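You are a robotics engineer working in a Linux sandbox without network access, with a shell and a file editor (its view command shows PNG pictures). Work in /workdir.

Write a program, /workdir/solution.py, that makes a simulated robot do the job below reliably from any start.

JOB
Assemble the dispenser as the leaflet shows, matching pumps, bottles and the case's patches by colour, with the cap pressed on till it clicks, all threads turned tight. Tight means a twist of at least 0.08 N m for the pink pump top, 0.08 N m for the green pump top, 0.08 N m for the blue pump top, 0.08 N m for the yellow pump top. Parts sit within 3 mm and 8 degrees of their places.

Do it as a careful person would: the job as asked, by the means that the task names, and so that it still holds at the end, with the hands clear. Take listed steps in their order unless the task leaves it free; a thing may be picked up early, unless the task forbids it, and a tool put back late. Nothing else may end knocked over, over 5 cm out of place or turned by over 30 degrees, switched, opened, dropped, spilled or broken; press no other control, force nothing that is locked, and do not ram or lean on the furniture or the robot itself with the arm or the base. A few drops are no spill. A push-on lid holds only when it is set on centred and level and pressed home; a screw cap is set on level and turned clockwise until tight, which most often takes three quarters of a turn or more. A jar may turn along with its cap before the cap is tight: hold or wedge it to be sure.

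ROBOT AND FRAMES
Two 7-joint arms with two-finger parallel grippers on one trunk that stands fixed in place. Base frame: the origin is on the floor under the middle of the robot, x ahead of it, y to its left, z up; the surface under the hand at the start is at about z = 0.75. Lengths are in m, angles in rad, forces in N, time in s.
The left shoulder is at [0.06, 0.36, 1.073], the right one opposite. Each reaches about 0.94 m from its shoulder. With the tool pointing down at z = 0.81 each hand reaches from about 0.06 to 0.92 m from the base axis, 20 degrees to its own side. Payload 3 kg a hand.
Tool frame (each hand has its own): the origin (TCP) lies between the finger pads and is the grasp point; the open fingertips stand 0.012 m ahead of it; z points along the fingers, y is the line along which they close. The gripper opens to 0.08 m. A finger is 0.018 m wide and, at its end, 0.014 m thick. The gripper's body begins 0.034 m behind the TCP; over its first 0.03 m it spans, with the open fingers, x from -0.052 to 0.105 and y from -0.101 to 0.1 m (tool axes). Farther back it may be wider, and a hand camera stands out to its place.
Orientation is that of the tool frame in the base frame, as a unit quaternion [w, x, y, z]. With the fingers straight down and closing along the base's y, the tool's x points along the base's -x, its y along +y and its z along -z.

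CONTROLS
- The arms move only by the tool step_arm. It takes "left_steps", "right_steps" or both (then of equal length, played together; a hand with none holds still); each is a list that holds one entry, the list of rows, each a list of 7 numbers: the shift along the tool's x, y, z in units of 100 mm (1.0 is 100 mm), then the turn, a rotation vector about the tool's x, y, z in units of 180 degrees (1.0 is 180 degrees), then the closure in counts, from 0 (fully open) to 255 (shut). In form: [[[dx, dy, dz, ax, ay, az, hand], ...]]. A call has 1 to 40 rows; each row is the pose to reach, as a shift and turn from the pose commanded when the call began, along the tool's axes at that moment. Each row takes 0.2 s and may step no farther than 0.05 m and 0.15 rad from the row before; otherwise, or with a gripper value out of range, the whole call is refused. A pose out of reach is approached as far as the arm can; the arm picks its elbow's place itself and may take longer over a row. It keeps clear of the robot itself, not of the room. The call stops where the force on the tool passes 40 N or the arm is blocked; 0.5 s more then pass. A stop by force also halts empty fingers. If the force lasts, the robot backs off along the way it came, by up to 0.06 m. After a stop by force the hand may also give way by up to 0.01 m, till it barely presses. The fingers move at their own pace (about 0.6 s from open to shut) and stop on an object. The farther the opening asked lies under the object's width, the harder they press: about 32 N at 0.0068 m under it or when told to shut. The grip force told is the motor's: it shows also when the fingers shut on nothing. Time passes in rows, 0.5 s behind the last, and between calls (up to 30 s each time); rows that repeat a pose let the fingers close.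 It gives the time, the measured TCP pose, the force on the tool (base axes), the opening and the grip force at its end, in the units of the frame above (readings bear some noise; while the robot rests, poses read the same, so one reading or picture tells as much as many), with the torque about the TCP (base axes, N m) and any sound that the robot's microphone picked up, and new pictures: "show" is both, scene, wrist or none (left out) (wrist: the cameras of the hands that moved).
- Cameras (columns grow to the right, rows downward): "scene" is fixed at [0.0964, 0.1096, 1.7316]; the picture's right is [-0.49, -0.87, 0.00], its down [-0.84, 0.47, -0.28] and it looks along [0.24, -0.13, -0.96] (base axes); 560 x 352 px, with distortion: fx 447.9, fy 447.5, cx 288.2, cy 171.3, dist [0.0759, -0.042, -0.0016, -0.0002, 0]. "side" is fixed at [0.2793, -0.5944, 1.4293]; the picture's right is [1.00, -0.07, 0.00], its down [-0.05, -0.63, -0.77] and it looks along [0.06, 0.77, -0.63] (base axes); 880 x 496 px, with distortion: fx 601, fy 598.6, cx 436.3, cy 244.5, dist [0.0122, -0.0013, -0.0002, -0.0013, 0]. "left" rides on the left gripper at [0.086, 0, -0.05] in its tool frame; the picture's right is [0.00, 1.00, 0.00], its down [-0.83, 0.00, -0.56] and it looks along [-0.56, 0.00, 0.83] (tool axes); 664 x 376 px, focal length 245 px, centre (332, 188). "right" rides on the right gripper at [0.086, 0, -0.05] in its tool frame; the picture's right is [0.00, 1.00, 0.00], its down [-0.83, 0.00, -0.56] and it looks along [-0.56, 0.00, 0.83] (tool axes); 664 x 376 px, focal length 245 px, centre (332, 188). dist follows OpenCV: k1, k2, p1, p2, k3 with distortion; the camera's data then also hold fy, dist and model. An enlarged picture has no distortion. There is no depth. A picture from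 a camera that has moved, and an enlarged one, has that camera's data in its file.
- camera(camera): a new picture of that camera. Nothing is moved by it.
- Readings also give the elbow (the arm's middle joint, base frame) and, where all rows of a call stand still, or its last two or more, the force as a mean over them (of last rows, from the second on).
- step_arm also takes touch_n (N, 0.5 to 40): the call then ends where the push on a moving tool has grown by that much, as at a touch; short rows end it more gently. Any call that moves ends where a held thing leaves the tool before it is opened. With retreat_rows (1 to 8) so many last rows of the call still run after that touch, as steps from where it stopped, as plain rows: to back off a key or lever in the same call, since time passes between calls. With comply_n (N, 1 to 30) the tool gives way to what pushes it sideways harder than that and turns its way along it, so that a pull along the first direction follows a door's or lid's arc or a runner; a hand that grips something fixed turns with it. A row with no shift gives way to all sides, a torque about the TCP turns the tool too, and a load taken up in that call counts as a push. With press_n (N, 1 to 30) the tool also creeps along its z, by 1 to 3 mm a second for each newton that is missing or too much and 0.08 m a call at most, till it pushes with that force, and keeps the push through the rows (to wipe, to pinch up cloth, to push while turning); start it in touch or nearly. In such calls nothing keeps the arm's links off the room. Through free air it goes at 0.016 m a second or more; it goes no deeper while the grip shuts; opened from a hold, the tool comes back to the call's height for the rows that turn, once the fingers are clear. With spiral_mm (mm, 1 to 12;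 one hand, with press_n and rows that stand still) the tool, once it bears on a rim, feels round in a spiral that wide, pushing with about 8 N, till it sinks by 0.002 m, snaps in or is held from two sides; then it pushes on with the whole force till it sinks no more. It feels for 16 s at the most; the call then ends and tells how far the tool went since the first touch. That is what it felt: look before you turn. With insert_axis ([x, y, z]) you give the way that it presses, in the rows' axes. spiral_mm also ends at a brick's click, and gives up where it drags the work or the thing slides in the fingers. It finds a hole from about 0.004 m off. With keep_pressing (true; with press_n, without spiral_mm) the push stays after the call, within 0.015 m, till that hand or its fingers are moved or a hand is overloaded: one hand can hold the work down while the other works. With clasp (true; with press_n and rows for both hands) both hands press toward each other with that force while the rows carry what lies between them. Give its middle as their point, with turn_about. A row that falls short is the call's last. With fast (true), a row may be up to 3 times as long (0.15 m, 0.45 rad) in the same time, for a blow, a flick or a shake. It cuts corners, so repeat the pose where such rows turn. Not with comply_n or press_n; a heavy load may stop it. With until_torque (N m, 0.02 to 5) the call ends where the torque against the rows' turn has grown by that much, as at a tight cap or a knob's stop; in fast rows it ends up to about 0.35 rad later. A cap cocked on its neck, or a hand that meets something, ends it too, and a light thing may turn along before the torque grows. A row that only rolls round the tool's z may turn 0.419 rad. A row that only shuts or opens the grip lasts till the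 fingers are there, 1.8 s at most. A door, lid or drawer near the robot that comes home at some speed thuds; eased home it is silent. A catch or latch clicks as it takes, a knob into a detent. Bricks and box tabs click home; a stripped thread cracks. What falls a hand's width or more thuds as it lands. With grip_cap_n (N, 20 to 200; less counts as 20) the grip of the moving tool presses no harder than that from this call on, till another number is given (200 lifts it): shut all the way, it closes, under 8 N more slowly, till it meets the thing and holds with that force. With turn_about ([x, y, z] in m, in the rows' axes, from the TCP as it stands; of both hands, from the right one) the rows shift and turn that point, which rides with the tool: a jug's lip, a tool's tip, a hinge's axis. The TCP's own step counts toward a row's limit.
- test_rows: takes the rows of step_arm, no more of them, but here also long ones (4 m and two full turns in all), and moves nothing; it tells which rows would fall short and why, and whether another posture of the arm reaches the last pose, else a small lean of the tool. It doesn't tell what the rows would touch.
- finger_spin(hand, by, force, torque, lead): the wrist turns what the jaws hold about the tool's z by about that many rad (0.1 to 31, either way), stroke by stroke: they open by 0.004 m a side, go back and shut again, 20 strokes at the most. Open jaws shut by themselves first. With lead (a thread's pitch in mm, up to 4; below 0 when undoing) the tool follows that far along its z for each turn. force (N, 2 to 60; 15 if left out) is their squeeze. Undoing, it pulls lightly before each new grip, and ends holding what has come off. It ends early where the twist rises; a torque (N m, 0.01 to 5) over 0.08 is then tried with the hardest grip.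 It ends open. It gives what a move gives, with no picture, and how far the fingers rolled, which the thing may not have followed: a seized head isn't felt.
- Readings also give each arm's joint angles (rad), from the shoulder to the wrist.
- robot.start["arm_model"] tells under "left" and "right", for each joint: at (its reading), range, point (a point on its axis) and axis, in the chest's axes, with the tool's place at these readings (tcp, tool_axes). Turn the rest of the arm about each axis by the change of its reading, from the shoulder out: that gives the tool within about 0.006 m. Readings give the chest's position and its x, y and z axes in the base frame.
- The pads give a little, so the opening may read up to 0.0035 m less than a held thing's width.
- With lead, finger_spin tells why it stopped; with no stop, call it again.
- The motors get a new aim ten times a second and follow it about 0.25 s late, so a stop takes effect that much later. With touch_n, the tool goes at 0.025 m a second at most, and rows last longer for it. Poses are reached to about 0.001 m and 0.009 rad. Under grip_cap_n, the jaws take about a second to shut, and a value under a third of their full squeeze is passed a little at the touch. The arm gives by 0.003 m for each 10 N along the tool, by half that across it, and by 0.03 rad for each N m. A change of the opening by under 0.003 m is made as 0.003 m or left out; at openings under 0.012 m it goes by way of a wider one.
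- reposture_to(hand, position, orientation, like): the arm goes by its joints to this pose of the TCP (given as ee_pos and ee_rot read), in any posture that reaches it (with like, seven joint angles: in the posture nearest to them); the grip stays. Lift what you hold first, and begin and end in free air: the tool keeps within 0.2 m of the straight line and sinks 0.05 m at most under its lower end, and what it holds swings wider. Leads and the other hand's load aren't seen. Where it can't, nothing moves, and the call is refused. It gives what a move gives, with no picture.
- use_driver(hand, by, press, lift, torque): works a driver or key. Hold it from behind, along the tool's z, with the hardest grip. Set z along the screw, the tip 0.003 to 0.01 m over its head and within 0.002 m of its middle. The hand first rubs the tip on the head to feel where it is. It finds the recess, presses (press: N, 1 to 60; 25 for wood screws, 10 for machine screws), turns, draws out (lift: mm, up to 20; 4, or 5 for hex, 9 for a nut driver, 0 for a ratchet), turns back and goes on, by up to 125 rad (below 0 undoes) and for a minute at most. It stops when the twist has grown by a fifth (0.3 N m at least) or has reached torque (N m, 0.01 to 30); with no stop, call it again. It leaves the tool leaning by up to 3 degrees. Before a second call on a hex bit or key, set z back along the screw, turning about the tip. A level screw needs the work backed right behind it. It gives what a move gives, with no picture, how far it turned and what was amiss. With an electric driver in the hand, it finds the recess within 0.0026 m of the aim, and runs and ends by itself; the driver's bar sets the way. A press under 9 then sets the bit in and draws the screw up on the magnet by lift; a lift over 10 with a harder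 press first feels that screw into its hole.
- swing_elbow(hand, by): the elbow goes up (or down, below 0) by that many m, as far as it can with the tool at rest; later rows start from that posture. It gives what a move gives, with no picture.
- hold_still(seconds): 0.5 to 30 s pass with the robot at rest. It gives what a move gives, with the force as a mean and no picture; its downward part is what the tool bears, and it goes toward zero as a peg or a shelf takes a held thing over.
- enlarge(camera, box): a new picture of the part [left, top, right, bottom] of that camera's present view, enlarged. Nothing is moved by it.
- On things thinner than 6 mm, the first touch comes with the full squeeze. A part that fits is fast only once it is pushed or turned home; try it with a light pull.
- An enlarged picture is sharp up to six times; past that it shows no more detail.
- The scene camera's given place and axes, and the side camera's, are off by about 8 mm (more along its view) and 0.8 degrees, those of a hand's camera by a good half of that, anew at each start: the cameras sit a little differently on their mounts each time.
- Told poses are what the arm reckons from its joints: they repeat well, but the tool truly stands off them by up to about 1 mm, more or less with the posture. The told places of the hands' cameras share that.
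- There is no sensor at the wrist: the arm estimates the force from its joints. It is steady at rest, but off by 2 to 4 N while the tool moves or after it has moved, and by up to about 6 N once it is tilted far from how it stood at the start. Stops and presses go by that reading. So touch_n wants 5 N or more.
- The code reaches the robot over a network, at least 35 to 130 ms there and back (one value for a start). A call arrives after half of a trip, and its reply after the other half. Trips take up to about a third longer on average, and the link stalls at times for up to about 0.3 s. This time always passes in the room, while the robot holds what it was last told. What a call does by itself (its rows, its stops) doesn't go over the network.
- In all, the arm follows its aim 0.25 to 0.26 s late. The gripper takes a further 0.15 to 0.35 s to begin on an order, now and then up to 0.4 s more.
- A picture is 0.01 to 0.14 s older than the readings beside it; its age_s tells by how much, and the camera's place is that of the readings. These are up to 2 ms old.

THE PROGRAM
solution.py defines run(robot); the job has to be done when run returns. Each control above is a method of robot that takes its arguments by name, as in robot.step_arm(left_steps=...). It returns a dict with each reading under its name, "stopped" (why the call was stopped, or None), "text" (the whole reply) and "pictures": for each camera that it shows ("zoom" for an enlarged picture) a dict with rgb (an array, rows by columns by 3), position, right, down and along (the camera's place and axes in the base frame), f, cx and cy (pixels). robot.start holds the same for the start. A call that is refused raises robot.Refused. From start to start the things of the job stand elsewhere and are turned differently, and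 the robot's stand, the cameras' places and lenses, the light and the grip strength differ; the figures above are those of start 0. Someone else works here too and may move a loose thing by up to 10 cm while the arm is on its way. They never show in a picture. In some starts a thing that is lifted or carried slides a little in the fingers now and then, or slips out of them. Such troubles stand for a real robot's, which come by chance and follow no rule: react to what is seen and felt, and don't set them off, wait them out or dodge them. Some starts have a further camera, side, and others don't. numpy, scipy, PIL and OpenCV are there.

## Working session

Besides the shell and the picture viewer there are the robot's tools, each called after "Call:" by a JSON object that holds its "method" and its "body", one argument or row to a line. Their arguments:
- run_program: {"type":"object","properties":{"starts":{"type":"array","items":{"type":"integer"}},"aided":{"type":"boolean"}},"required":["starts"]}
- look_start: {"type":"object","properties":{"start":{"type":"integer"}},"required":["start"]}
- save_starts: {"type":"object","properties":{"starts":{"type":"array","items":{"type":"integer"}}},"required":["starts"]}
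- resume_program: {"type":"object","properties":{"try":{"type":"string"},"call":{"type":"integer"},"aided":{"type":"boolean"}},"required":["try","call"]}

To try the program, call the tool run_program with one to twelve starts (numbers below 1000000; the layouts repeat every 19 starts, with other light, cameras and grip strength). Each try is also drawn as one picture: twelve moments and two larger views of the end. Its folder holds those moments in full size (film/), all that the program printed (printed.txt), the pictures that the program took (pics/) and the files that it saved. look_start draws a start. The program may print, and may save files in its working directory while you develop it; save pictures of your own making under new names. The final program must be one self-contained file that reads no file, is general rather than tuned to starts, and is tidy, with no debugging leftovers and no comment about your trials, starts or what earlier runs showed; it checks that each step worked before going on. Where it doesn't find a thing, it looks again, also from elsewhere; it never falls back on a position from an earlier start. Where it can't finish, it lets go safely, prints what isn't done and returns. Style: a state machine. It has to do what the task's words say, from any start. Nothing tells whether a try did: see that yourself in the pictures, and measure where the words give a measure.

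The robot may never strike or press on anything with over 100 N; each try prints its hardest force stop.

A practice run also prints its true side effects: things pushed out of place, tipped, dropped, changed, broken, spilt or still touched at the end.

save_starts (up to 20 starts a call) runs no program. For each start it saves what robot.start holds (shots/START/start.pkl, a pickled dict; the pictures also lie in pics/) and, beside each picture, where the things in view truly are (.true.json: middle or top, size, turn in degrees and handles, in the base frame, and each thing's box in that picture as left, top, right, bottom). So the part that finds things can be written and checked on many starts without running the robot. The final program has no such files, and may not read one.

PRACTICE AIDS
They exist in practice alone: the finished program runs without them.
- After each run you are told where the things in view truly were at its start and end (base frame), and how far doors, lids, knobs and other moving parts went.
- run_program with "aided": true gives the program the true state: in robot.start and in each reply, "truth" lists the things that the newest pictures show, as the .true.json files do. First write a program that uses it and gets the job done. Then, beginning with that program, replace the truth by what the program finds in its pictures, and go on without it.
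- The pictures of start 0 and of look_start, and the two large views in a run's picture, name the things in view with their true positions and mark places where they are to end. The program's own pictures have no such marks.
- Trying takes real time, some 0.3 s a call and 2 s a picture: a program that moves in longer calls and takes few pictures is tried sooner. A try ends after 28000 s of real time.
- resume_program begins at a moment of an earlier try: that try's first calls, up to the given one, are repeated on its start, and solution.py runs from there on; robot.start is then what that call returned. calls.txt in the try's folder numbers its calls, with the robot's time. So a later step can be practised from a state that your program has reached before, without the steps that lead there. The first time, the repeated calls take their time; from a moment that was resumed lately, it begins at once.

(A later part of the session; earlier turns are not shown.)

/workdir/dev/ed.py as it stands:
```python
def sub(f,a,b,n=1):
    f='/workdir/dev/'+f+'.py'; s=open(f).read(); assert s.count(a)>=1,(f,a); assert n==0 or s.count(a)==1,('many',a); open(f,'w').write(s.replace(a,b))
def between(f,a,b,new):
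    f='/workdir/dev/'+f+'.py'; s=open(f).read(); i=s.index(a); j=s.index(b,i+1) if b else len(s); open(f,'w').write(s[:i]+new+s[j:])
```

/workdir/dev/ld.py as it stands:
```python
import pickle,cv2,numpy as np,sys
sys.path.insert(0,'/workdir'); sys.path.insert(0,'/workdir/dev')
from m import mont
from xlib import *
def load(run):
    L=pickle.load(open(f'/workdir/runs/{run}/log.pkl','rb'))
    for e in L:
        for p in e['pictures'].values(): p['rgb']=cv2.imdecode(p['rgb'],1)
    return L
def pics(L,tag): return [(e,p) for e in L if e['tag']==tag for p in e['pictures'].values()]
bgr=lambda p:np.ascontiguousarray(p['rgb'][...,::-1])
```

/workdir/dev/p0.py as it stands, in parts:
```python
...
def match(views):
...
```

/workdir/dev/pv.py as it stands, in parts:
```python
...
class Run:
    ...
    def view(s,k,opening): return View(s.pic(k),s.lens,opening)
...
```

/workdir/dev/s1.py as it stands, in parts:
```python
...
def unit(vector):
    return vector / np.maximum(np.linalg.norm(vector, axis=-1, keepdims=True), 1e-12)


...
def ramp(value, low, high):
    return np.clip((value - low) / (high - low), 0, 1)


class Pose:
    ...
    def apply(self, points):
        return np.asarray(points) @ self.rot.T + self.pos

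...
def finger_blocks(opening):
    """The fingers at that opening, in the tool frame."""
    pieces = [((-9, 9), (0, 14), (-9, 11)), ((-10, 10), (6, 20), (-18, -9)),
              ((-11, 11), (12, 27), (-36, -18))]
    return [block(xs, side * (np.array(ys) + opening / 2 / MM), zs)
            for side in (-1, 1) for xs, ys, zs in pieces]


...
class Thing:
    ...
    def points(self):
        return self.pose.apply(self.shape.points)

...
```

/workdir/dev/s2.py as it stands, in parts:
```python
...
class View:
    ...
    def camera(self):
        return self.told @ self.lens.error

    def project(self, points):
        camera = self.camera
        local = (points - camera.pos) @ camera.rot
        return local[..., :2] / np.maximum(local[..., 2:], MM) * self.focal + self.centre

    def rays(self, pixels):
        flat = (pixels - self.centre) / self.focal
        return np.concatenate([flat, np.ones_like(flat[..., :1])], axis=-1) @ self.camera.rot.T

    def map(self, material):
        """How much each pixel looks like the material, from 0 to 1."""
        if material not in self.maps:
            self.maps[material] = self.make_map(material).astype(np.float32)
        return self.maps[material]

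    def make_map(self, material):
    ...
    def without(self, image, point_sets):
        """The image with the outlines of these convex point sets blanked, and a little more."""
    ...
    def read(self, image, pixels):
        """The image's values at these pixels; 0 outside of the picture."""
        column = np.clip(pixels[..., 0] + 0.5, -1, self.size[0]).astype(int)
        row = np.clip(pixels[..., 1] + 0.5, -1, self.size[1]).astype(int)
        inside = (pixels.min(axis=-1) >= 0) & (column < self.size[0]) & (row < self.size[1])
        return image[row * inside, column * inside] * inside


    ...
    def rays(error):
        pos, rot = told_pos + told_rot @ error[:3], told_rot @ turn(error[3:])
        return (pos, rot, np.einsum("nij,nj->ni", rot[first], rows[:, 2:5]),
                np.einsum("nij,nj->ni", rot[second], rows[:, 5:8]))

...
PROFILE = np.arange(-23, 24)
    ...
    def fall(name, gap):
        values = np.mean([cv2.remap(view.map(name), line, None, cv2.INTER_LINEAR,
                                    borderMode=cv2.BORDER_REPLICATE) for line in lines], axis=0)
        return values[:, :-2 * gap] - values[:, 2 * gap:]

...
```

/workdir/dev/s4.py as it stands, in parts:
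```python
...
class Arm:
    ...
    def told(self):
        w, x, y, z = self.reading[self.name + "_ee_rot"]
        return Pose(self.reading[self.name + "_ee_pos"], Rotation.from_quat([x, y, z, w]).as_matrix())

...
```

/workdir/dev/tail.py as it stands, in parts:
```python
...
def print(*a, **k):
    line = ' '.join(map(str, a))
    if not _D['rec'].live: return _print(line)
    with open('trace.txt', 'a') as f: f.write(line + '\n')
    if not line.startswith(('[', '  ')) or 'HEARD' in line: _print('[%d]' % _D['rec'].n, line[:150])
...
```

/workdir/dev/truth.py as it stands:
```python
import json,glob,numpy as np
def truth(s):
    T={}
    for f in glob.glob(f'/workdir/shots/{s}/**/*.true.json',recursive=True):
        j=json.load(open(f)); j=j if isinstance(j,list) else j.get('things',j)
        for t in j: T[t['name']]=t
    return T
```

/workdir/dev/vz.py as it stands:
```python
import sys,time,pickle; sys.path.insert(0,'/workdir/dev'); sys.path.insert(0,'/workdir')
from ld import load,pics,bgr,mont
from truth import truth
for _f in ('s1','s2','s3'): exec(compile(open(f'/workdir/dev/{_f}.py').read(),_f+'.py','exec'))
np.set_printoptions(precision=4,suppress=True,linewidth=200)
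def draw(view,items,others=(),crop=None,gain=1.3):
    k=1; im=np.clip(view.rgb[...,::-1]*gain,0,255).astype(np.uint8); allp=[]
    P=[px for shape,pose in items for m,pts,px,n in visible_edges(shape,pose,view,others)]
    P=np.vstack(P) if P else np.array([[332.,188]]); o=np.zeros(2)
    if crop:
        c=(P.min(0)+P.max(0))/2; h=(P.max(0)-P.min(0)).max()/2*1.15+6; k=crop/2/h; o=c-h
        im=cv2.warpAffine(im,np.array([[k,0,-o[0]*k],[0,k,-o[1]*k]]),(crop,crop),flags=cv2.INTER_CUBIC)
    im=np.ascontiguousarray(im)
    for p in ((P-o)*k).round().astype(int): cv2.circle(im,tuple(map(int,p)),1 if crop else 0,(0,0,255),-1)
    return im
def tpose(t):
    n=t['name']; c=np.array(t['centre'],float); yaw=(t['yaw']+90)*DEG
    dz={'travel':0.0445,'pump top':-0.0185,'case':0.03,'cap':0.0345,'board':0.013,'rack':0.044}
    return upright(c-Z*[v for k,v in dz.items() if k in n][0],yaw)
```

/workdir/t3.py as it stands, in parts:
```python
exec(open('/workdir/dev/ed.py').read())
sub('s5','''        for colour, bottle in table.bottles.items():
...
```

```bash
cd /workdir; sed -n 1,262p dev/s2.py
```

```text
# ------------------------------------------------------------------------------ vision

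CAMERA = Pose([0.0862, 0, -0.0507], Rotation.from_matrix(np.array(
    [[0, 1, 0], [-0.8267, 0, -0.5626], [-0.5626, 0, 0.8267]]).T).as_matrix())
PICTURE_SIZE = np.array([664, 376])
FOCAL = 245.2


class Lens:
    """What is learnt about a hand camera: how it sits on its mount, and its colour cast."""

    def __init__(self):
        self.error = Pose()
        self.cast = None
        self.calibrated = False


class View:
    """One picture of a hand camera."""

    def __init__(self, picture, lens, opening):
        self.rgb, self.focal, self.lens = picture["rgb"], picture["f"], lens
        self.centre = np.array([picture["cx"], picture["cy"]]) - 0.5
        self.size = np.array(self.rgb.shape[1::-1])
        axes = np.c_[picture["right"], picture["down"], picture["along"]]
        self.told = Pose(picture["position"], Rotation.from_matrix(axes).as_matrix())
        self.tool = self.told @ CAMERA.inverse()
        self.blockers = [self.tool.apply(corners) for corners in finger_blocks(opening)]
        self.maps = {}
        logs = np.log(cv2.GaussianBlur(self.rgb.astype(np.float32), (0, 0), 0.7) + 4)
        light = logs.mean(axis=2)
        if lens.cast is None:
            tint = logs - light[..., None]
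            greys = (light > np.percentile(light, 55)) & (np.abs(tint).max(axis=2) < 0.2)
            lens.cast = np.median(tint[greys], axis=0) if greys.any() else np.zeros(3, np.float32)
        red, green, blue = np.moveaxis(logs - lens.cast, 2, 0)
        self.maps["plain"] = np.dstack([light, (red - green) * 0.707, (red + green - 2 * blue) * 0.408])

    @property
    def camera(self):
        return self.told @ self.lens.error

    def project(self, points):
        camera = self.camera
        local = (points - camera.pos) @ camera.rot
        return local[..., :2] / np.maximum(local[..., 2:], MM) * self.focal + self.centre

    def rays(self, pixels):
        flat = (pixels - self.centre) / self.focal
        return np.concatenate([flat, np.ones_like(flat[..., :1])], axis=-1) @ self.camera.rot.T

    def map(self, material):
        """How much each pixel looks like the material, from 0 to 1."""
        if material not in self.maps:
            self.maps[material] = self.make_map(material).astype(np.float32)
        return self.maps[material]

    def make_map(self, material):
        light, reddish, yellowish = np.moveaxis(self.maps["plain"], 2, 0)
        hue, strength = np.arctan2(yellowish, reddish), np.hypot(reddish, yellowish)

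        def near(degrees, width):
            return ramp(np.abs(wrap(hue - degrees * DEG)) / DEG, width + 12, width)

        if material == "light":
            return light
        if material == "open":
            return self.without(np.ones_like(light), self.blockers)
        if material == "yellow":
            return ramp(yellowish - 2.6 * reddish, 0.08, 0.36) * near(85, 18)
        if material == "wood":
            bright = ramp(light - np.percentile(light, 70), -1.3, -0.9)
            return ramp(strength, 0.1, 0.32) * near(66, 10) * bright * (1 - self.map("yellow"))
        if material == "pink":
            return ramp(strength, 0.06, 0.24) * near(3, 22) * ramp(strength, 0.95, 0.7)
        if material == "green":
            return ramp(strength, 0.07, 0.24) * near(151, 34)
        return ramp(strength, 0.06, 0.26) * near(243, 25)

    def blocked(self, point_sets):
        """The same view, less what lies within the outlines of these convex point sets."""
        view = copy.copy(self)
        view.maps = dict(self.maps, open=self.without(self.map("open"), point_sets))
        return view

    def without(self, image, point_sets):
        """The image with the outlines of these convex point sets blanked, and a little more."""
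        image = image.copy()
        for points in point_sets:
            hull = cv2.convexHull(self.project(points).round().astype(np.int32))
            margin = 1.5 * MM * self.focal / np.linalg.norm(points[0] - self.told.pos)
            cv2.fillConvexPoly(image, hull, 0)
            cv2.polylines(image, [hull], True, 0, int(2 * margin) + 1)
        return image

    def read(self, image, pixels):
        """The image's values at these pixels; 0 outside of the picture."""
        column = np.clip(pixels[..., 0] + 0.5, -1, self.size[0]).astype(int)
        row = np.clip(pixels[..., 1] + 0.5, -1, self.size[1]).astype(int)
        inside = (pixels.min(axis=-1) >= 0) & (column < self.size[0]) & (row < self.size[1])
        return image[row * inside, column * inside] * inside


def matched_features(views):
    """Rows of two view numbers and one feature's ray in each of those cameras' axes."""
    sift = cv2.SIFT_create(1500, contrastThreshold=0.02, enable_precise_upscale=True)
    features = []
    for view in views:
        keys, codes = sift.detectAndCompute(cv2.cvtColor(view.rgb, cv2.COLOR_RGB2GRAY), None)
        features.append(([(np.array(key.pt) - view.centre) / view.focal for key in keys], codes))
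    rows = []
    for i, j in itertools.combinations(range(len(views)), 2):
        (first, first_codes), (second, second_codes) = features[i], features[j]
        if np.linalg.norm(views[i].told.pos - views[j].told.pos) < 0.02 or min(len(first), len(second)) < 2:
            continue
        for best, other in cv2.BFMatcher().knnMatch(first_codes, second_codes, k=2):
            if best.distance < 0.75 * other.distance:
                rows.append((i, j, *first[best.queryIdx], 1, *second[best.trainIdx], 1))
    return np.array(rows).reshape(-1, 8)


def calibrate(lens, views):
    """Find how the camera sits on its mount, so that matched features' rays meet.

    Returns the points where they meet."""
    rows = matched_features(views)
    first, second = rows[:, :2].T.astype(int)
    told_pos, told_rot = np.array([v.told.pos for v in views]), np.array([v.told.rot for v in views])
    focals = np.array([view.focal for view in views])

    def rays(error):
        pos, rot = told_pos + told_rot @ error[:3], told_rot @ turn(error[3:])
        return (pos, rot, np.einsum("nij,nj->ni", rot[first], rows[:, 2:5]),
                np.einsum("nij,nj->ni", rot[second], rows[:, 5:8]))

    def misses(error):
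        pos, rot, a, b = rays(error)
        base = pos[second] - pos[first]
        across_a, across_b = np.cross(base, a), np.cross(base, b)
        in_b = np.einsum("nij,ni->nj", rot[second], across_a)[:, :2] / focals[second, None]
        in_a = np.einsum("nij,ni->nj", rot[first], across_b)[:, :2] / focals[first, None]
        return (across_a * b).sum(axis=1) / np.sqrt((in_a ** 2).sum(axis=1) + (in_b ** 2).sum(axis=1))

    if len(rows) < 100:
        return np.zeros((0, 3))
    error = np.zeros(6)
    for scale in (4, 1, 0.3):
        error = least_squares(misses, error, loss="cauchy", f_scale=scale, x_scale=MM).x
    good = np.abs(misses(error)) < 1
    if good.sum() >= 100:
        lens.error, lens.calibrated = Pose(error[:3], turn(error[3:])), True
    pos, _, a, b = rays(error)
    across = np.cross(a, b)
    depth = (np.cross(pos[second] - pos[first], b) * across).sum(axis=1) / (across ** 2).sum(axis=1)
    good &= (depth > 0.05) & (np.linalg.norm(across, axis=1) > 0.15)
    return (pos[first] + a * depth[:, None])[good]


def spot_scores(shape, places, rotations, views, maps):
    """How well the shape's spots match the pictures' colours at each of these poses, up to 1."""
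    gained, possible = np.zeros((2, len(places)))
    for view, view_maps in zip(views, maps):
        for material, weight, points, normal in shape.spots:
            world = places[:, None] + points @ rotations.swapaxes(1, 2)
            pixels = view.project(world)
            seen = view.read(view.map("open"), pixels)
            if normal is not None:
                facing = (unit(view.camera.pos - world[:, 0]) * (rotations @ normal)).sum(axis=1)
                seen = seen * np.clip(facing, 0, 0.5)[:, None] * 2
            gained += weight * (view.read(view_maps[material], pixels) * seen).sum(axis=1)
            possible += max(weight, 0) * seen.sum(axis=1)
    return gained / np.maximum(possible, 0.4 * possible.max() + 1e-9)


def distinct(scores, middles, axes, distance, count):
    """The numbers of the best scores, leaving out those that are much the same as a better one."""
    best = []
    for index in np.argsort(-scores)[:3000]:
        near = np.linalg.norm(middles[best] - middles[index], axis=1) < distance
        if not (near & (axes[best] @ axes[index] > 0.5)).any():
            best.append(index)
        if len(best) == count:
            break
    return best


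def search(shape, floors, turns, views, allowed, explained=(), count=3, leaning=False, effort=1):
    """The likeliest poses of a shape anywhere in the views, with their scores.

    It rests with its lowest point on one of the floors, turned in about one of these ways;
    if it is leaning, its slope and height may differ from those.  What other things explain doesn't count."""
    rng = np.random.default_rng(0)
    maps = [{material: view.without(view.map(material), [part for thing in explained
                                                         for part in thing.parts(material, view.told.pos)])
             for material in {spot[0] for spot in shape.spots}} for view in views]
    anchors = [(material, points) for material, weight, points, _ in shape.spots if weight > 0]

    def depths(rotations):
        return -(rotations[:, 2] @ shape.points.T).min(axis=1)

    drawn = []
    for (view, view_maps), (material, anchor) in itertools.product(zip(views, maps), anchors):
        pixels = np.argwhere(view_maps[material] > 0.6)[:, ::-1]
        if len(pixels):
            draws = min(20 * len(pixels), 16000 // (len(views) * len(anchors))) * effort
            rays, floor, rotations = view.rays(rng.choice(pixels, draws)), rng.choice(floors, draws), rng.choice(turns, draws)
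            offsets = np.einsum("nij,nj->ni", rotations, rng.choice(anchor, draws))
            far = (floor + depths(rotations) + offsets[:, 2] - view.camera.pos[2]) / np.minimum(rays[:, 2], -0.05)
            drawn.append((view.camera.pos + rays * far[:, None] - offsets, rotations, floor))
    if not drawn:
        return []
    places, rotations, floor = (np.concatenate(column) for column in zip(*drawn))
    for spread in (1, 0.5, 0.25, None):
        places[:, 2] = floor + depths(rotations)
        middles = places + rotations @ shape.middle
        keep = allowed(places + rotations @ anchors[0][1].mean(axis=0))
        places, rotations, middles, floor = places[keep], rotations[keep], middles[keep], floor[keep]
        if not len(places):
            return []
        scores = spot_scores(shape, places, rotations, views, maps)
        best = distinct(scores, middles, rotations[:, :, 2], 0.4 * shape.radius, 9 + 3 * effort if spread else count)
        if spread is None:
            return [(scores[i], Pose(places[i], rotations[i])) for i in best]
        noise = rng.normal(size=(len(best), 300 if leaning else 80, 5)) * [1, 1, 1, leaning, leaning] * spread
        noise[:, 0] = 0
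        best, noise = np.repeat(best, noise.shape[1]), noise.reshape(-1, 5)
        rotations = turn(noise[:, 2:3] * Z * 8 * DEG) @ rotations[best] @ turn(noise[:, 3:4] * Y * 8 * DEG)
        places = middles[best] + noise[:, :3] * [1, 1, 0] * 0.1 * shape.radius - rotations @ shape.middle
        floor = np.maximum(floor[best] + noise[:, 4] * 4 * MM, TABLE)


def outline_scores(shape, places, rotations, views, explained):
    """How well a box's edges match edges in the pictures at each of these poses."""
    half, height = shape.points[:, 0].max(), shape.points[:, 2].max()
    one_side = [([half, along * half, z], Y) for along, z in
                ((-0.6, height), (0, height), (0.6, height), (-0.4, 0), (0.4, 0))]
    one_side += [([0.96 * half, 0.96 * half, share * height], Z) for share in (0.3, 0.7)]
    points, tangents = np.vstack([np.array(one_side) @ turn(Z * k * 90 * DEG) for k in range(4)]).swapaxes(0, 1)
    solids = [piece for thing in explained for piece in thing.pieces]
    gained, possible = np.zeros((2, len(places)))
    for view in views:
        plain = cv2.GaussianBlur(view.map("plain"), (0, 0), 0.8)
        right, down = (cv2.Sobel(plain, -1, *order) / 2 for order in ((1, 0), (0, 1)))
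        slopes = [np.linalg.norm(right * np.sin(a) - down * np.cos(a), axis=2) for a in np.arange(8) * np.pi / 8]
        slack = np.ones([2 * int(3 * MM * view.focal / (view.told.pos[2] - TABLE)) + 1] * 2)
        edges = [ramp(cv2.GaussianBlur(slopes[k] - 1.5 * slopes[k - 4], (0, 0), 1.2), 0, 0.05) for k in range(8)]
        edges = np.array([cv2.dilate(view.without(edge, solids), slack) for edge in edges])
        for chunk in np.array_split(np.arange(len(places)), len(places) // 4000 + 1):
            world = places[chunk, None] + points @ rotations[chunk].swapaxes(1, 2)
            pixels = view.project(world)
            along = view.project(world + tangents * MM @ rotations[chunk].swapaxes(1, 2)) - pixels
            kind = np.rint(np.arctan2(along[..., 1], along[..., 0]) * 8 / np.pi).astype(int) % 8
            column, row = np.moveaxis(np.clip(pixels + 0.5, 0, view.size - 1).astype(int), 2, 0)
            seen = view.read(view.map("open"), pixels)
            gained[chunk] += (edges[kind, row, column] * seen).sum(axis=1)
            possible[chunk] += seen.sum(axis=1)
    return gained / np.maximum(possible, 0.5 * possible.max() + 1e-9)


def along_loop(points, eye, spacing):
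```

```bash
cd /workdir; sed -n 262,382p dev/s2.py; grep -n '\.map(\|\.maps' dev/s[345].py
```

```text
def along_loop(points, eye, spacing):
    """Points along a closed line, evenly spaced as the eye sees it, and its direction at each."""
    sides = np.roll(points, -1, axis=0) - points
    lengths = np.linalg.norm(np.cross(sides, unit(points + sides / 2 - eye)), axis=1)
    ends = np.cumsum(lengths)
    walked = np.arange(spacing / 2, ends[-1], spacing)
    side = np.searchsorted(ends, walked)
    shares = 1 - (ends[side] - walked) / lengths[side]
    return points[side] + sides[side] * shares[:, None], unit(sides[side])


def visible_edges(shape, pose, view, others):
    """For each material: points on the shape's edges that show in the view, and the
    directions in the picture in which the material ends there."""
    eye = pose.inverse().apply(view.camera.pos)
    loops = []
    for solid in shape.solids:
        if solid.material:
            pixels = view.project(pose.apply(solid.points)).astype(np.float32)
            loops.append((solid, solid.points[cv2.convexHull(pixels, returnPoints=False)[:, 0]], 1))
    loops += [(mark, mark.points, mark.sign) for mark in shape.marks
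              if unit(eye - mark.points[0]) @ mark.normal > 0.2]
    spacing = np.clip(shape.radius / 35, 1.5 * MM, 4 * MM)
    edges = {}
    for owner, loop, sign in loops:
        points, directions = along_loop(loop, eye, spacing)
        keep = np.ones(len(points), bool)
        if isinstance(owner, Solid) and owner.material in COLOURS:
            keep &= ~owner.glares(eye, points, directions)
        for solid in shape.solids:
            if solid is not owner:
                merges = isinstance(owner, Solid) and solid.material == owner.material
                keep &= ~solid.hides(eye, points, 9 if merges else 0.995)
        area = cv2.contourArea(view.project(pose.apply(loop)).astype(np.float32), True)
        edges.setdefault(owner.material, []).append(
            np.c_[points, directions * sign * np.sign(area)][keep])
    for material, rows in edges.items():
        rows = np.vstack(rows)
        points = pose.apply(rows[:, :3])
        pixels = view.project(points)
        keep = (view.read(view.map("open"), pixels) > 0) & ((pixels > 4) & (pixels < view.size - 5)).all(axis=1)
        for thing in others:
            local = thing.pose.inverse()
            for solid in thing.shape.solids:
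                keep &= ~solid.hides(local.apply(view.camera.pos), local.apply(points), 0.99)
        if keep.any():
            tangents = unit(view.project(points + rows[:, 3:] @ pose.rot.T * 0.1 * MM) - pixels)[keep]
            yield material, points[keep], pixels[keep], np.c_[tangents[:, 1], -tangents[:, 0]]


PROFILE = np.arange(-23, 24)


def edge_peaks(view, material, pixels, normals, steps):
    """Along each normal: how strong an edge there is at each step, and exactly where."""
    line = pixels[:, None] + normals[:, None] * (steps[:, None] * PROFILE)[..., None]
    lines = [(line + aside * normals[:, None, ::-1] * [1, -1]).astype(np.float32)
             for aside in (-2.4, -0.8, 0.8, 2.4)]

    def fall(name, gap):
        values = np.mean([cv2.remap(view.map(name), line, None, cv2.INTER_LINEAR,
                                    borderMode=cv2.BORDER_REPLICATE) for line in lines], axis=0)
        return values[:, :-2 * gap] - values[:, 2 * gap:]

    contrast = fall("light", 2) if material == "light" else np.linalg.norm(fall("plain", 2), axis=2)
    before, here, after = contrast[:, :-2], contrast[:, 1:-1], contrast[:, 2:]
    if material == "plain":
        strength = ramp(here, 0.02, 0.12)
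    elif material == "light":
        strength = ramp(here, 0.03, 0.25)
    else:
        strength = ramp(fall(material, 3), 0.05, 0.4)
    offset = np.clip((before - after) / (2 * (before - 2 * here + after) - 1e-9), -0.5, 0.5)
    return strength * ((here >= before) & (here > after)), PROFILE[3:-3] + offset


def fit(shape, guess, views, spread, others=(), pivot=None, axes=None):
    """Move a shape from the guessed pose till its edges lie on those in the views.

    spread: how far the guess may be off, in mm and degrees, along and about the axes
    through the pivot.  Returns the pose and the share of its edges that were found."""
    rng = np.random.default_rng(0)
    spread = np.array(spread, float) * ([MM] * 3 + [DEG] * 3)
    pivot = guess.pos if pivot is None else pivot
    axes = np.eye(3) if axes is None else axes

    def posed(change):
        shift, rotation = (change * spread).reshape(2, 3) @ axes.T
        return guess.turned(rotation, pivot).shifted(shift)

    reach = max(spread[:3].max(), spread[3:].max() * shape.radius, 2 * MM)
    change, quality = np.zeros(6), 0.0
    for stage, blur in enumerate(np.geomspace(reach / 2.5, 0.5 * MM, 4)):
        pose, pieces = posed(change), []
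        nudges = [posed(change + 1e-3 * one) @ pose.inverse() for one in np.eye(6)]
        for view in views:
            for material, points, pixels, normals in visible_edges(shape, pose, view, others):
                scale = view.focal / ((points - view.camera.pos) @ view.camera.axis)
                steps = np.maximum(0.7, blur * scale / 2)
                slopes = np.stack([((view.project(nudge.apply(points)) - pixels) * normals).sum(axis=1)
                                   for nudge in nudges], axis=1) * 1e3 / steps[:, None]
                trust = steps ** 2 / (0.6 ** 2 + (0.25 * MM * scale) ** 2) / 10
                pieces.append((slopes, trust, *edge_peaks(view, material, pixels, normals, steps)))
        if sum(len(piece[1]) for piece in pieces) < 15:
            return guess, 0.0
        slopes, trust, strength, where = (np.concatenate(column) for column in zip(*pieces))
        step = np.zeros(6)
        if stage < 2:
            table = (strength[:, None] * np.exp(-(PROFILE[:, None] - where[:, None]) ** 2 / 8)).max(axis=2)
            trials = np.vstack([np.zeros(6), rng.normal(size=(1500, 6)) * (1.2, 0.45)[stage]])
            some = rng.permutation(len(slopes))[:500]
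            lands = np.clip(np.rint(trials @ slopes[some].T), PROFILE[0], PROFILE[-1]).astype(int)
            scores = table[some, lands - PROFILE[0]].mean(axis=1) - 0.004 * ((change + trials) ** 2).sum(axis=1)
            step = trials[scores.argmax()]
        for _ in range(6):
            pull = strength * np.exp(-(where - (slopes @ step)[:, None]) ** 2 / 8)
            target = (pull * where).sum(axis=1) / (pull.sum(axis=1) + 1e-9)
            weighted = slopes.T * (pull.max(axis=1) * trust)
            step = np.linalg.solve(weighted @ slopes + np.eye(6), weighted @ target - change)
        change, quality = change + step, pull.max(axis=1).mean()
    return posed(change), quality
dev/s3.py:280:            plain = cv2.GaussianBlur(view.map("plain"), (0, 0), 1.0)
dev/s3.py:286:            in_sight = view.read(view.without(view.map("open"), solids), pixels)
```

```bash
cd /workdir; export OMP_NUM_THREADS=1 OPENBLAS_NUM_THREADS=1; cat > e.py <<'EOF'
exec(open('/workdir/dev/ed.py').read())
sub('s2','''        self.blockers = [self.tool.apply(corners) for corners in finger_blocks(opening)]
        self.maps = {}
''','''        self.open = self.without(np.ones(self.rgb.shape[:2], np.uint8),         # 1 where the hand is not in the way
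                                 [self.tool.apply(corners) for corners in finger_blocks(opening)])
''')
sub('s2','''        self.maps["plain"] = np.dstack([light, (red - green) * 0.707, (red + green - 2 * blue) * 0.408])
''','''        self.plain = np.dstack([light, (red - green) * 0.707, (red + green - 2 * blue) * 0.408])
        self.maps = {}
''')
sub('s2','''        if material not in self.maps:
            self.maps[material] = self.make_map(material).astype(np.float32)
        return self.maps[material]
''','''        if material not in self.maps:
            self.maps[material] = np.rint(self.make_map(material) * 255).astype(np.uint8)
        return self.maps[material] / np.float32(255)
''')
sub('s2','np.moveaxis(self.maps["plain"], 2, 0)','np.moveaxis(self.plain, 2, 0)')
sub('s2','''        if material == "light":
            return light
        if material == "open":
            return self.without(np.ones_like(light), self.blockers)
''','')
sub('s2','''        view.maps = dict(self.maps, open=self.without(self.map("open"), point_sets))
''','''        view.open = self.without(self.open, point_sets)
''')
sub('s2','''            world = places[:, None] + points @ rotations.swapaxes(1, 2)
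            pixels = view.project(world)
            seen = view.read(view.map("open"), pixels)
            if normal is not None:
                facing = (unit(view.camera.pos - world[:, 0]) * (rotations @ normal)).sum(axis=1)
                seen = seen * np.clip(facing, 0, 0.5)[:, None] * 2
            gained += weight * (view.read(view_maps[material], pixels) * seen).sum(axis=1)
            possible += max(weight, 0) * seen.sum(axis=1)
''','''            for chunk in chunks(len(places)):
                world = places[chunk, None] + points @ rotations[chunk].swapaxes(1, 2)
                pixels = view.project(world)
                seen = view.read(view.open, pixels).astype(float)
                if normal is not None:
                    facing = (unit(view.camera.pos - world[:, 0]) * (rotations[chunk] @ normal)).sum(axis=1)
                    seen *= np.clip(facing, 0, 0.5)[:, None] * 2
                gained[chunk] += weight * (view.read(view_maps[material], pixels) * seen).sum(axis=1)
                possible[chunk] += max(weight, 0) * seen.sum(axis=1)
''')
sub('s2','''def spot_scores(''','''def chunks(count, size=4000):
    return [slice(start, start + size) for start in range(0, count, size)]


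def spot_scores(''')
sub('s2','''    maps = [{material: view.without(view.map(material), [part for thing in explained
                                                         for part in thing.parts(material, view.told.pos)])
             for material in {spot[0] for spot in shape.spots}} for view in views]
    anchors = [(material, points) for material, weight, points, _ in shape.spots if weight > 0]

    def depths(rotations):
        return -(rotations[:, 2] @ shape.points.T).min(axis=1)

''','''
    def unexplained(view, material):
        parts = [part for thing in explained for part in thing.parts(material, view.told.pos)]
        return view.without(view.map(material), parts).astype(np.float16)

    def depths(rotations):
        return -np.concatenate([(rotations[chunk, 2] @ shape.points.T).min(axis=1) for chunk in chunks(len(rotations))])

    materials = {spot[0] for spot in shape.spots}
    maps = [{material: unexplained(view, material) for material in materials} for view in views]
    anchors = [(material, points) for material, weight, points, _ in shape.spots if weight > 0]
''')
sub('s2','''            rays, floor, rotations = view.rays(rng.choice(pixels, draws)), rng.choice(floors, draws), rng.choice(turns, draws)
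''','''            rays = view.rays(rng.choice(pixels, draws))
            floor, rotations = rng.choice(floors, draws), rng.choice(turns, draws)
''')
sub('s2','plain = cv2.GaussianBlur(view.map("plain"), (0, 0), 0.8)','plain = cv2.GaussianBlur(view.plain, (0, 0), 0.8)')
sub('s2','for chunk in np.array_split(np.arange(len(places)), len(places) // 4000 + 1):','for chunk in chunks(len(places)):')
sub('s2','''            seen = view.read(view.map("open"), pixels)
            gained[chunk]''','''            seen = view.read(view.open, pixels)
            gained[chunk]''')
sub('s2','keep = (view.read(view.map("open"), pixels) > 0) &','keep = (view.read(view.open, pixels) > 0) &')
sub('s2','''    def fall(name, gap):
        values = np.mean([cv2.remap(view.map(name), line, None, cv2.INTER_LINEAR,
                                    borderMode=cv2.BORDER_REPLICATE) for line in lines], axis=0)
        return values[:, :-2 * gap] - values[:, 2 * gap:]

    contrast = fall("light", 2) if material == "light" else np.linalg.norm(fall("plain", 2), axis=2)
''','''    def fall(image, gap):
        values = np.mean([cv2.remap(image, line, None, cv2.INTER_LINEAR, borderMode=cv2.BORDER_REPLICATE)
                          for line in lines], axis=0)
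        return values[:, :-2 * gap] - values[:, 2 * gap:]

    contrast = fall(view.plain, 2)
    contrast = contrast[..., 0] if material == "light" else np.linalg.norm(contrast, axis=2)
''')
sub('s2','ramp(fall(material, 3), 0.05, 0.4)','ramp(fall(view.map(material), 3), 0.05, 0.4)')
sub('s3','view.map("plain")','view.plain')
sub('s3','view.without(view.map("open"), solids)','view.without(view.open, solids)')
EOF
python3 e.py; grep -n 'map("\|blockers' dev/s*.py dev/replay.py dev/vz.py; (python3 t10.py 024_start220 > o2.txt 2>&1 &); python3 t10.py 024_start213; sleep 5; tail -7 o2.txt
```

```text
dev/s2.py:72:            return ramp(strength, 0.1, 0.32) * near(66, 10) * bright * (1 - self.map("yellow"))
import                 cpu 1 rss 95 peak 95 MB
14 [(np.int64(664), np.int64(376)), (np.int64(664), np.int64(376)), (np.int64(664), np.int64(376)), (np.int64(664), np.int64(376))]
views                  cpu 1 rss 164 peak 164 MB
board                  cpu 3 rss 167 peak 199 MB
calibrate              cpu 5 rss 178 peak 219 MB
leaflet                cpu 8 rss 195 peak 269 MB
rack                   cpu 15 rss 239 peak 343 MB
case                   cpu 22 rss 241 peak 420 MB
yellow bottle          cpu 29 rss 271 peak 420 MB
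blue bottle            cpu 36 rss 268 peak 420 MB
pink bottle            cpu 44 rss 270 peak 420 MB
green bottle           cpu 51 rss 270 peak 420 MB
yellow pump            cpu 56 rss 270 peak 420 MB
blue pump              cpu 60 rss 270 peak 420 MB
pink pump              cpu 65 rss 270 peak 420 MB
green pump             cpu 70 rss 270 peak 420 MB
cap                    cpu 86 rss 274 peak 420 MB
update                 cpu 86 rss 274 peak 420 MB
height                 cpu 90 rss 266 peak 420 MB
update                 cpu 100 rss 267 peak 420 MB
   move the pink bottle grip grasp [ 0.  0. 68.] yaw -41 lean 0 -> yaw -77 lean 0 board 0.022600000000000002 0.1s
decide                 cpu 100 rss 267 peak 420 MB
[('board', [0.3187, 0.1169, 0.75]), ('rack', [0.3763, -0.2392, 0.75]), ('case', [0.4148, -0.0603, 0.75]), ('yellow bottle', [0.3516, 0.1518, 0.762]), ('blue bottle', [0.3752, 0.0464, 0.762]), ('pink bottle', [0.3929, 0.115, 0.762]), ('green bottle', [0.3915, 0.2181, 0.7614]), ('yellow pump', [0.3794, -0.2653, 0.838]), ('blue pump', [0.3646, -0.1578, 0.838]), ('pink pump', [0.3717, -0.2116, 0.838]), ('green pump', [0.3866, -0.3191, 0.838]), ('cap', [0.2582, 0.0635, 0.762])]
cap                    cpu 87 rss 264 peak 425 MB
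update                 cpu 88 rss 264 peak 425 MB
height                 cpu 94 rss 274 peak 463 MB
update                 cpu 106 rss 274 peak 463 MB
   move the yellow pump grip grasp [ 0.  0. 14.] yaw -137 lean 0 -> yaw 39 lean 0 yellow bottle 0.019 0.2s
decide                 cpu 106 rss 275 peak 463 MB
[('board', [0.3257, 0.0534, 0.75]), ('rack', [0.3569, -0.2881, 0.75]), ('case', [0.4, -0.1167, 0.75]), ('yellow bottle', [0.3655, 0.0793, 0.762]), ('blue bottle', [0.3641, -0.0284, 0.762]), ('pink bottle', [0.3649, 0.0254, 0.762]), ('green bottle', [0.4262, 0.156, 0.7614]), ('yellow pump', [0.3552, -0.3144, 0.838]), ('blue pump', [0.3597, -0.2061, 0.838]), ('pink pump', [0.3573, -0.2603, 0.838]), ('green pump', [0.353, -0.3684, 0.838]), ('cap', [0.2726, 0.0177, 0.762])]
```

```bash
cd /workdir; export OMP_NUM_THREADS=1 OPENBLAS_NUM_THREADS=1; cat > e.py <<'EOF'
exec(open('/workdir/dev/ed.py').read())
sub('s2','''            table = (strength[:, None] * np.exp(-(PROFILE[:, None] - where[:, None]) ** 2 / 8)).max(axis=2)
            trials = np.vstack([np.zeros(6), rng.normal(size=(1500, 6)) * (1.2, 0.45)[stage]])
            some = rng.permutation(len(slopes))[:500]
            lands = np.clip(np.rint(trials @ slopes[some].T), PROFILE[0], PROFILE[-1]).astype(int)
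            scores = table[some, lands - PROFILE[0]].mean(axis=1) - 0.004 * ((change + trials) ** 2).sum(axis=1)
''','''            trials = np.vstack([np.zeros(6), rng.normal(size=(1500, 6)) * (1.2, 0.45)[stage]])
            some = rng.permutation(len(slopes))[:500]
            gains = (strength[some, None] * np.exp(-(PROFILE[:, None] - where[some, None]) ** 2 / 8)).max(axis=2)
            lands = np.clip(np.rint(trials @ slopes[some].T), PROFILE[0], PROFILE[-1]).astype(int) - PROFILE[0]
            scores = gains[np.arange(len(some)), lands].mean(axis=1) - 0.004 * ((change + trials) ** 2).sum(axis=1)
''')
EOF
python3 e.py; (python3 t10.py 024_start220 > o2.txt 2>&1 &); python3 t10.py 024_start213; sleep 5; tail -7 o2.txt
```

```text
import                 cpu 1 rss 95 peak 95 MB
14 [(np.int64(664), np.int64(376)), (np.int64(664), np.int64(376)), (np.int64(664), np.int64(376)), (np.int64(664), np.int64(376))]
views                  cpu 1 rss 164 peak 164 MB
board                  cpu 3 rss 180 peak 187 MB
calibrate              cpu 5 rss 178 peak 218 MB
leaflet                cpu 7 rss 189 peak 218 MB
rack                   cpu 15 rss 179 peak 218 MB
case                   cpu 21 rss 218 peak 240 MB
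yellow bottle          cpu 28 rss 213 peak 240 MB
blue bottle            cpu 34 rss 213 peak 240 MB
pink bottle            cpu 40 rss 213 peak 240 MB
green bottle           cpu 46 rss 213 peak 240 MB
yellow pump            cpu 49 rss 213 peak 240 MB
blue pump              cpu 52 rss 213 peak 240 MB
pink pump              cpu 55 rss 213 peak 240 MB
green pump             cpu 59 rss 213 peak 240 MB
cap                    cpu 69 rss 213 peak 300 MB
update                 cpu 69 rss 220 peak 300 MB
height                 cpu 73 rss 242 peak 300 MB
update                 cpu 83 rss 242 peak 300 MB
   move the pink bottle grip grasp [ 0.  0. 68.] yaw -41 lean 0 -> yaw -77 lean 0 board 0.022600000000000002 0.1s
decide                 cpu 83 rss 216 peak 300 MB
[('board', [0.3187, 0.1169, 0.75]), ('rack', [0.3763, -0.2392, 0.75]), ('case', [0.4148, -0.0603, 0.75]), ('yellow bottle', [0.3516, 0.1518, 0.762]), ('blue bottle', [0.3752, 0.0464, 0.762]), ('pink bottle', [0.3929, 0.115, 0.762]), ('green bottle', [0.3915, 0.2181, 0.7614]), ('yellow pump', [0.3794, -0.2653, 0.838]), ('blue pump', [0.3646, -0.1578, 0.838]), ('pink pump', [0.3717, -0.2116, 0.838]), ('green pump', [0.3866, -0.3191, 0.838]), ('cap', [0.2582, 0.0635, 0.762])]
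cap                    cpu 63 rss 214 peak 301 MB
update                 cpu 64 rss 221 peak 301 MB
height                 cpu 69 rss 241 peak 301 MB
update                 cpu 79 rss 242 peak 301 MB
   move the yellow pump grip grasp [ 0.  0. 14.] yaw -137 lean 0 -> yaw 39 lean 0 yellow bottle 0.019 0.2s
decide                 cpu 79 rss 217 peak 301 MB
[('board', [0.3257, 0.0534, 0.75]), ('rack', [0.3569, -0.2881, 0.75]), ('case', [0.4, -0.1167, 0.75]), ('yellow bottle', [0.3655, 0.0793, 0.762]), ('blue bottle', [0.3641, -0.0284, 0.762]), ('pink bottle', [0.3649, 0.0254, 0.762]), ('green bottle', [0.4262, 0.156, 0.7614]), ('yellow pump', [0.3552, -0.3144, 0.838]), ('blue pump', [0.3597, -0.2061, 0.838]), ('pink pump', [0.3573, -0.2603, 0.838]), ('green pump', [0.353, -0.3684, 0.838]), ('cap', [0.2726, 0.0177, 0.762])]
```

```bash
cd /workdir; cat dev/tr.py; python3 - <<'EOF'
import re,collections
for s in (210,211,212,215,219,221):
    L=open(f'runs/024_start{s}/trace.txt').read().splitlines()
    seq=[]
    for l in L:
        m=re.match(r'\[(\d+).*\] (\w+): (.*)',l)
        if m and m[2] in('drag','grip','survey','put_back','screw','change_arms','unwind'): seq.append(f"{m[1]}:{m[2]}{'' if m[2] in ('survey','screw','unwind') else '('+m[3].replace('move the ','').replace(' to the case','>C')+')'}")
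    print(s,' '.join(seq))
EOF
```

```text
import sys,re,pickle
sys.path.insert(0,'/workdir/dev'); from replay import entries
run,a,b=sys.argv[1],int(sys.argv[2]),int(sys.argv[3]); on=False; st=''
for l in open(f'/workdir/runs/{run}/trace.txt'):
    m=re.match(r'\[(\d+) t=(\d+).*\] (\w+): (.*)',l)
    if m: on=a<=int(m[1])<=b; st=m[3]
    if not on or (m and st in('decide','recover','grip','release','insert','check')) or l.startswith('    settle'): continue
    if l.startswith('     ') and 'HEARD' not in l and not any(k in l for k in sys.argv[4:]): continue
    print(re.sub(r' r=\d+','',re.sub(r'\s+',' ',l))[:135])
210 2:survey 30:grip(blue bottle) 49:grip(pink bottle) 70:grip(yellow pump) 95:screw 106:grip(yellow bottle>C) 128:grip(blue pump) 151:screw 162:grip(blue bottle>C) 187:grip(pink pump) 209:screw 220:grip(pink bottle>C) 246:grip(green bottle) 254:survey 279:grip(green bottle) 287:survey 302:unwind 311:grip(green bottle) 331:grip(green bottle) 344:unwind 352:grip(green pump) 374:screw 385:grip(green bottle>C) 410:grip(cap>C)
211 2:survey 30:grip(blue bottle) 50:grip(yellow pump) 72:screw 83:grip(yellow bottle>C) 105:grip(blue pump) 129:screw 140:grip(blue bottle>C) 162:grip(pink pump) 185:screw 197:grip(pink bottle>C) 213:unwind 222:drag(green bottle) 233:grip(green bottle) 253:grip(green bottle) 262:survey 284:grip(green bottle) 304:grip(green bottle) 327:grip(green pump) 348:screw 359:grip(green bottle>C) 385:grip(cap>C)
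212 2:survey 30:grip(yellow pump) 52:screw 63:grip(yellow bottle>C) 85:grip(blue pump) 106:screw 117:grip(blue bottle>C) 141:grip(pink pump) 163:screw 174:grip(pink bottle>C) 200:grip(green bottle) 206:survey 224:unwind 233:grip(green bottle) 253:grip(green bottle) 267:unwind 275:grip(green pump) 299:screw 310:grip(green bottle>C) 337:grip(cap>C)
215 2:survey 27:grip(yellow pump) 49:screw 60:grip(yellow bottle>C) 82:grip(blue pump) 106:screw 117:grip(blue bottle>C) 140:grip(pink pump) 162:screw 173:grip(pink bottle>C) 199:grip(green bottle) 221:grip(green pump) 243:survey 263:screw 274:grip(green bottle>C) 299:grip(cap>C)
219 2:survey 30:grip(yellow pump) 53:screw 64:grip(yellow bottle>C) 88:grip(blue pump) 111:screw 122:grip(blue bottle>C) 144:grip(pink pump) 166:screw 171:unwind 179:grip(pink bottle>C) 204:grip(green bottle) 224:grip(green bottle) 241:unwind 250:grip(green pump) 273:screw 285:grip(green bottle>C) 311:grip(cap>C)
221 2:survey 27:grip(yellow pump) 50:screw 61:grip(yellow bottle>C) 109:grip(blue pump) 134:screw 145:grip(blue bottle>C) 171:grip(pink pump) 198:screw 209:grip(pink bottle>C) 288:grip(green bottle) 309:grip(green bottle) 328:grip(green pump) 351:screw 362:grip(green bottle>C) 443:grip(cap>C)
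```

```bash
cd /workdir; python3 dev/tr.py 024_start210 240 253; python3 dev/tr.py 024_start210 274 286; echo; python3 dev/tr.py 024_start211 247 261; echo; python3 dev/tr.py 024_start212 194 205; echo; python3 dev/tr.py 024_start221 61 100
```

```text
[240 t=496] approach: move the green bottle 
 grasp [-0.0063 0. 0.066 ] yaw 92 lean 45 w 0.023 
 measure green bottle q 0.93 moved [-1.2 -0.2 0. ] [0.4733 0.3227 0.7614] y92 t90.0 ERR [-0.3 -0.8 -0.6] yaw 0 tilt 90 
 measure green bottle q 0.93 moved [-0.1 -0.1 0. ] [0.4733 0.3226 0.7614] y92 t90.0 ERR [-0.3 -0.9 -0.6] yaw 0 tilt 90 
 feel False left [ 0.7 -0.3 -0.6] [2.0, 2.3, -0.1] 
[249 t=514] carry: move the green bottle 
 goal [0.4805 0.2614 0.762 ] yaw -90 lean 45 w 0.0229 
 load q 0.85 0.86 in hand [42.6 1.1 50.3] [0.473 0.3228 0.7822] y91 t90.2 ERR [-1.1 -1.7 -0. ] yaw -1 tilt 90 
 HEARD thud call 252 
Setback (move the green bottle): the left arm was stopped: stopped in row 19 (left hand): the held thing left the tool; the commanded p
 feel False left [0.2 0.4 0. ] [2.4, 1.3, -1.5] 
[282 t=589] carry: move the green bottle 
 goal [0.4798 0.2611 0.762 ] yaw -90 lean 53 w 0.0229 
 load q 0.82 0.85 in hand [49.4 0.4 44.9] [0.4836 0.377 0.7809] y29 t90.1 ERR [-1.3 -0.7 -0.2] yaw -1 tilt 90 
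Setback (move the green bottle): the left arm was stopped: stopped in row 5 (left hand): the held thing left the tool; the commanded po

[247 t=508] approach: move the green bottle 
 grasp [-0.0063 0. 0.066 ] yaw -0 lean 45 w 0.023 
 measure green bottle q 0.94 moved [-0. -0.4 0. ] [0.3992 0.5055 0.7614] y-0 t90.0 ERR [-0.3 -0.5 -0.6] yaw -0 tilt 90 
 measure green bottle q 0.94 moved [-0.1 0.1 0. ] [0.3991 0.5056 0.7614] y-0 t90.0 ERR [-0.4 -0.4 -0.6] yaw -0 tilt 90 
 feel False left [-0.6 0.2 0. ] [-1.7, -0.3, 1.6] 
[256 t=523] carry: move the green bottle 
 goal [0.4258 0.261 0.762 ] yaw -98 lean 45 w 0.0229 
 load q 0.86 0.91 in hand [42.3 -0.2 50.6] [0.3998 0.5055 0.7816] y0 t90.1 ERR [ 0.3 -0.5 -0.6] yaw 18 tilt 90 
Setback (move the green bottle): the left arm was stopped: stopped in row 5 (left hand): the held thing left the tool; the commanded po

[194 t=405] approach: move the green bottle 
 grasp [-0.0032 0. 0.066 ] yaw -78 lean 0 w 0.023 
 measure green bottle q 0.86 moved [-0.2 -0.9 0. ] [0.4345 0.2406 0.7614] y102 t90.0 ERR [-0.5 -0.8 -0.6] yaw -33 tilt 90 
 measure green bottle q 0.81 moved [ 0. -0. 0.] [0.4345 0.2406 0.7614] y102 t90.0 ERR [-0.5 -0.8 -0.6] yaw -33 tilt 90 
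 feel False left [ 0.2 0.1 -0.3] [0.3, 0.2, 0.8] 
[203 t=420] carry: move the green bottle 
 goal [0.4198 0.4327 0.7614] yaw -180 lean 0 w 0.0230 
Setback (move the green bottle): the left arm was stopped: stopped in row 3 (left hand): the held thing left the tool; the commanded po

 feel False left [0.2 0.3 0.6] [0.5, -2.0, -0.9] 
[64 t=151] carry: move the yellow bottle to the case 
 goal [0.554 0.0954 0.764 ] yaw -1 lean 0 w 0.0189 
 load q 0.79 0.84 in hand [ 2.4 0.1 92.8] [0.5237 0.2824 0.7871] y-8 t1.1 ERR [ 1.5 -0.6 -0.4] yaw -1 tilt 0 
 load q 0.81 0.85 in hand [ 2.4 0.1 92.8] [0.5534 0.095 0.8813] y-1 t0.2 ERR [ 1.5 0. -0.2] yaw -0 tilt 1 
 measure case q 0.65 moved [ 0. -3.4 0. ] [0.5411 0.0795 0.762 ] y-0 t0.0 ERR [-3.9 1.5 12. ] yaw -0 tilt 0 
 feel False left [-0.5 -0.5 -0. ] [0.8, -2.5, 1.0] 
 load q 0.82 0.86 in hand [ 2.5 -0. 92.7] [0.5531 0.0913 0.8259] y-0 t0.1 ERR [ 1.2 -0.7 -0.6] yaw -0 tilt 1 
 measure case q 0.45 moved [ 0.9 -0.7 0. ] [0.542 0.0789 0.762 ] y0 t0.0 ERR [-3. 0.9 12. ] yaw 0 tilt 0 
 feel True left [ 0.3 -0.3 45.7] [0.4, -0.5, 0.2] 
 feel True left [ 0.3 0.1 45.4] [0.1, -1.4, 1.2] 
 load q 0.87 0.85 in hand [ 4.6 0.2 92.8] [0.5525 0.0924 0.8817] y0 t1.3 ERR [1.5 0.5 0.2] yaw 0 tilt 1 
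 measure case q 0.68 moved [-1. 1.1 0. ] [0.541 0.08 0.762] y0 t0.0 ERR [-4. 1. 12.] yaw 0 tilt 0 
 feel False left [-0.9 -0.9 -0.2] [0.2, -1.7, 2.6] 
 load q 0.6 0.83 in hand [ 4.7 0.2 92.6] [0.5524 0.0916 0.8259] y0 t0.3 ERR [ 1.6 -0.3 0.4] yaw -1 tilt 0 
 measure case q 0.46 moved [ 0.9 -0. 0. ] [0.5419 0.08 0.762 ] y0 t0.0 ERR [-3.1 1. 12. ] yaw 0 tilt 0 
 feel True left [ 0.7 -0.5 46. ] [-0.3, -0.5, 1.3] 
 feel True left [ 0.4 -0.2 45.8] [1.2, 0.5, 0.4] 
 load q 0.87 0.89 in hand [ 7.3 0.3 92. ] [0.5517 0.0932 0.8819] y1 t1.6 ERR [2. 0.2 0.4] yaw 1 tilt 0 
 measure case q 0.67 moved [-1.3 0.7 0. ] [0.5406 0.0807 0.762 ] y0 t0.0 ERR [-3.4 0.7 12. ] yaw 0 tilt 0 
 feel False left [-0.4 -0.9 -0.4] [1.8, -1.5, 0.0] 
 load q 0.59 0.84 in hand [ 7.3 0.3 92. ] [0.5527 0.093 0.8258] y0 t0.3 ERR [ 1.7 -0.2 0.3] yaw 0 tilt 2 
 measure case q 0.47 moved [ 0.8 -0.2 0. ] [0.5413 0.0805 0.762 ] y-0 t0.0 ERR [-2.7 0.5 12. ] yaw -0 tilt 0 
 feel False left [0.8 0.2 0.3] [0.3, -1.4, 1.9] 
```

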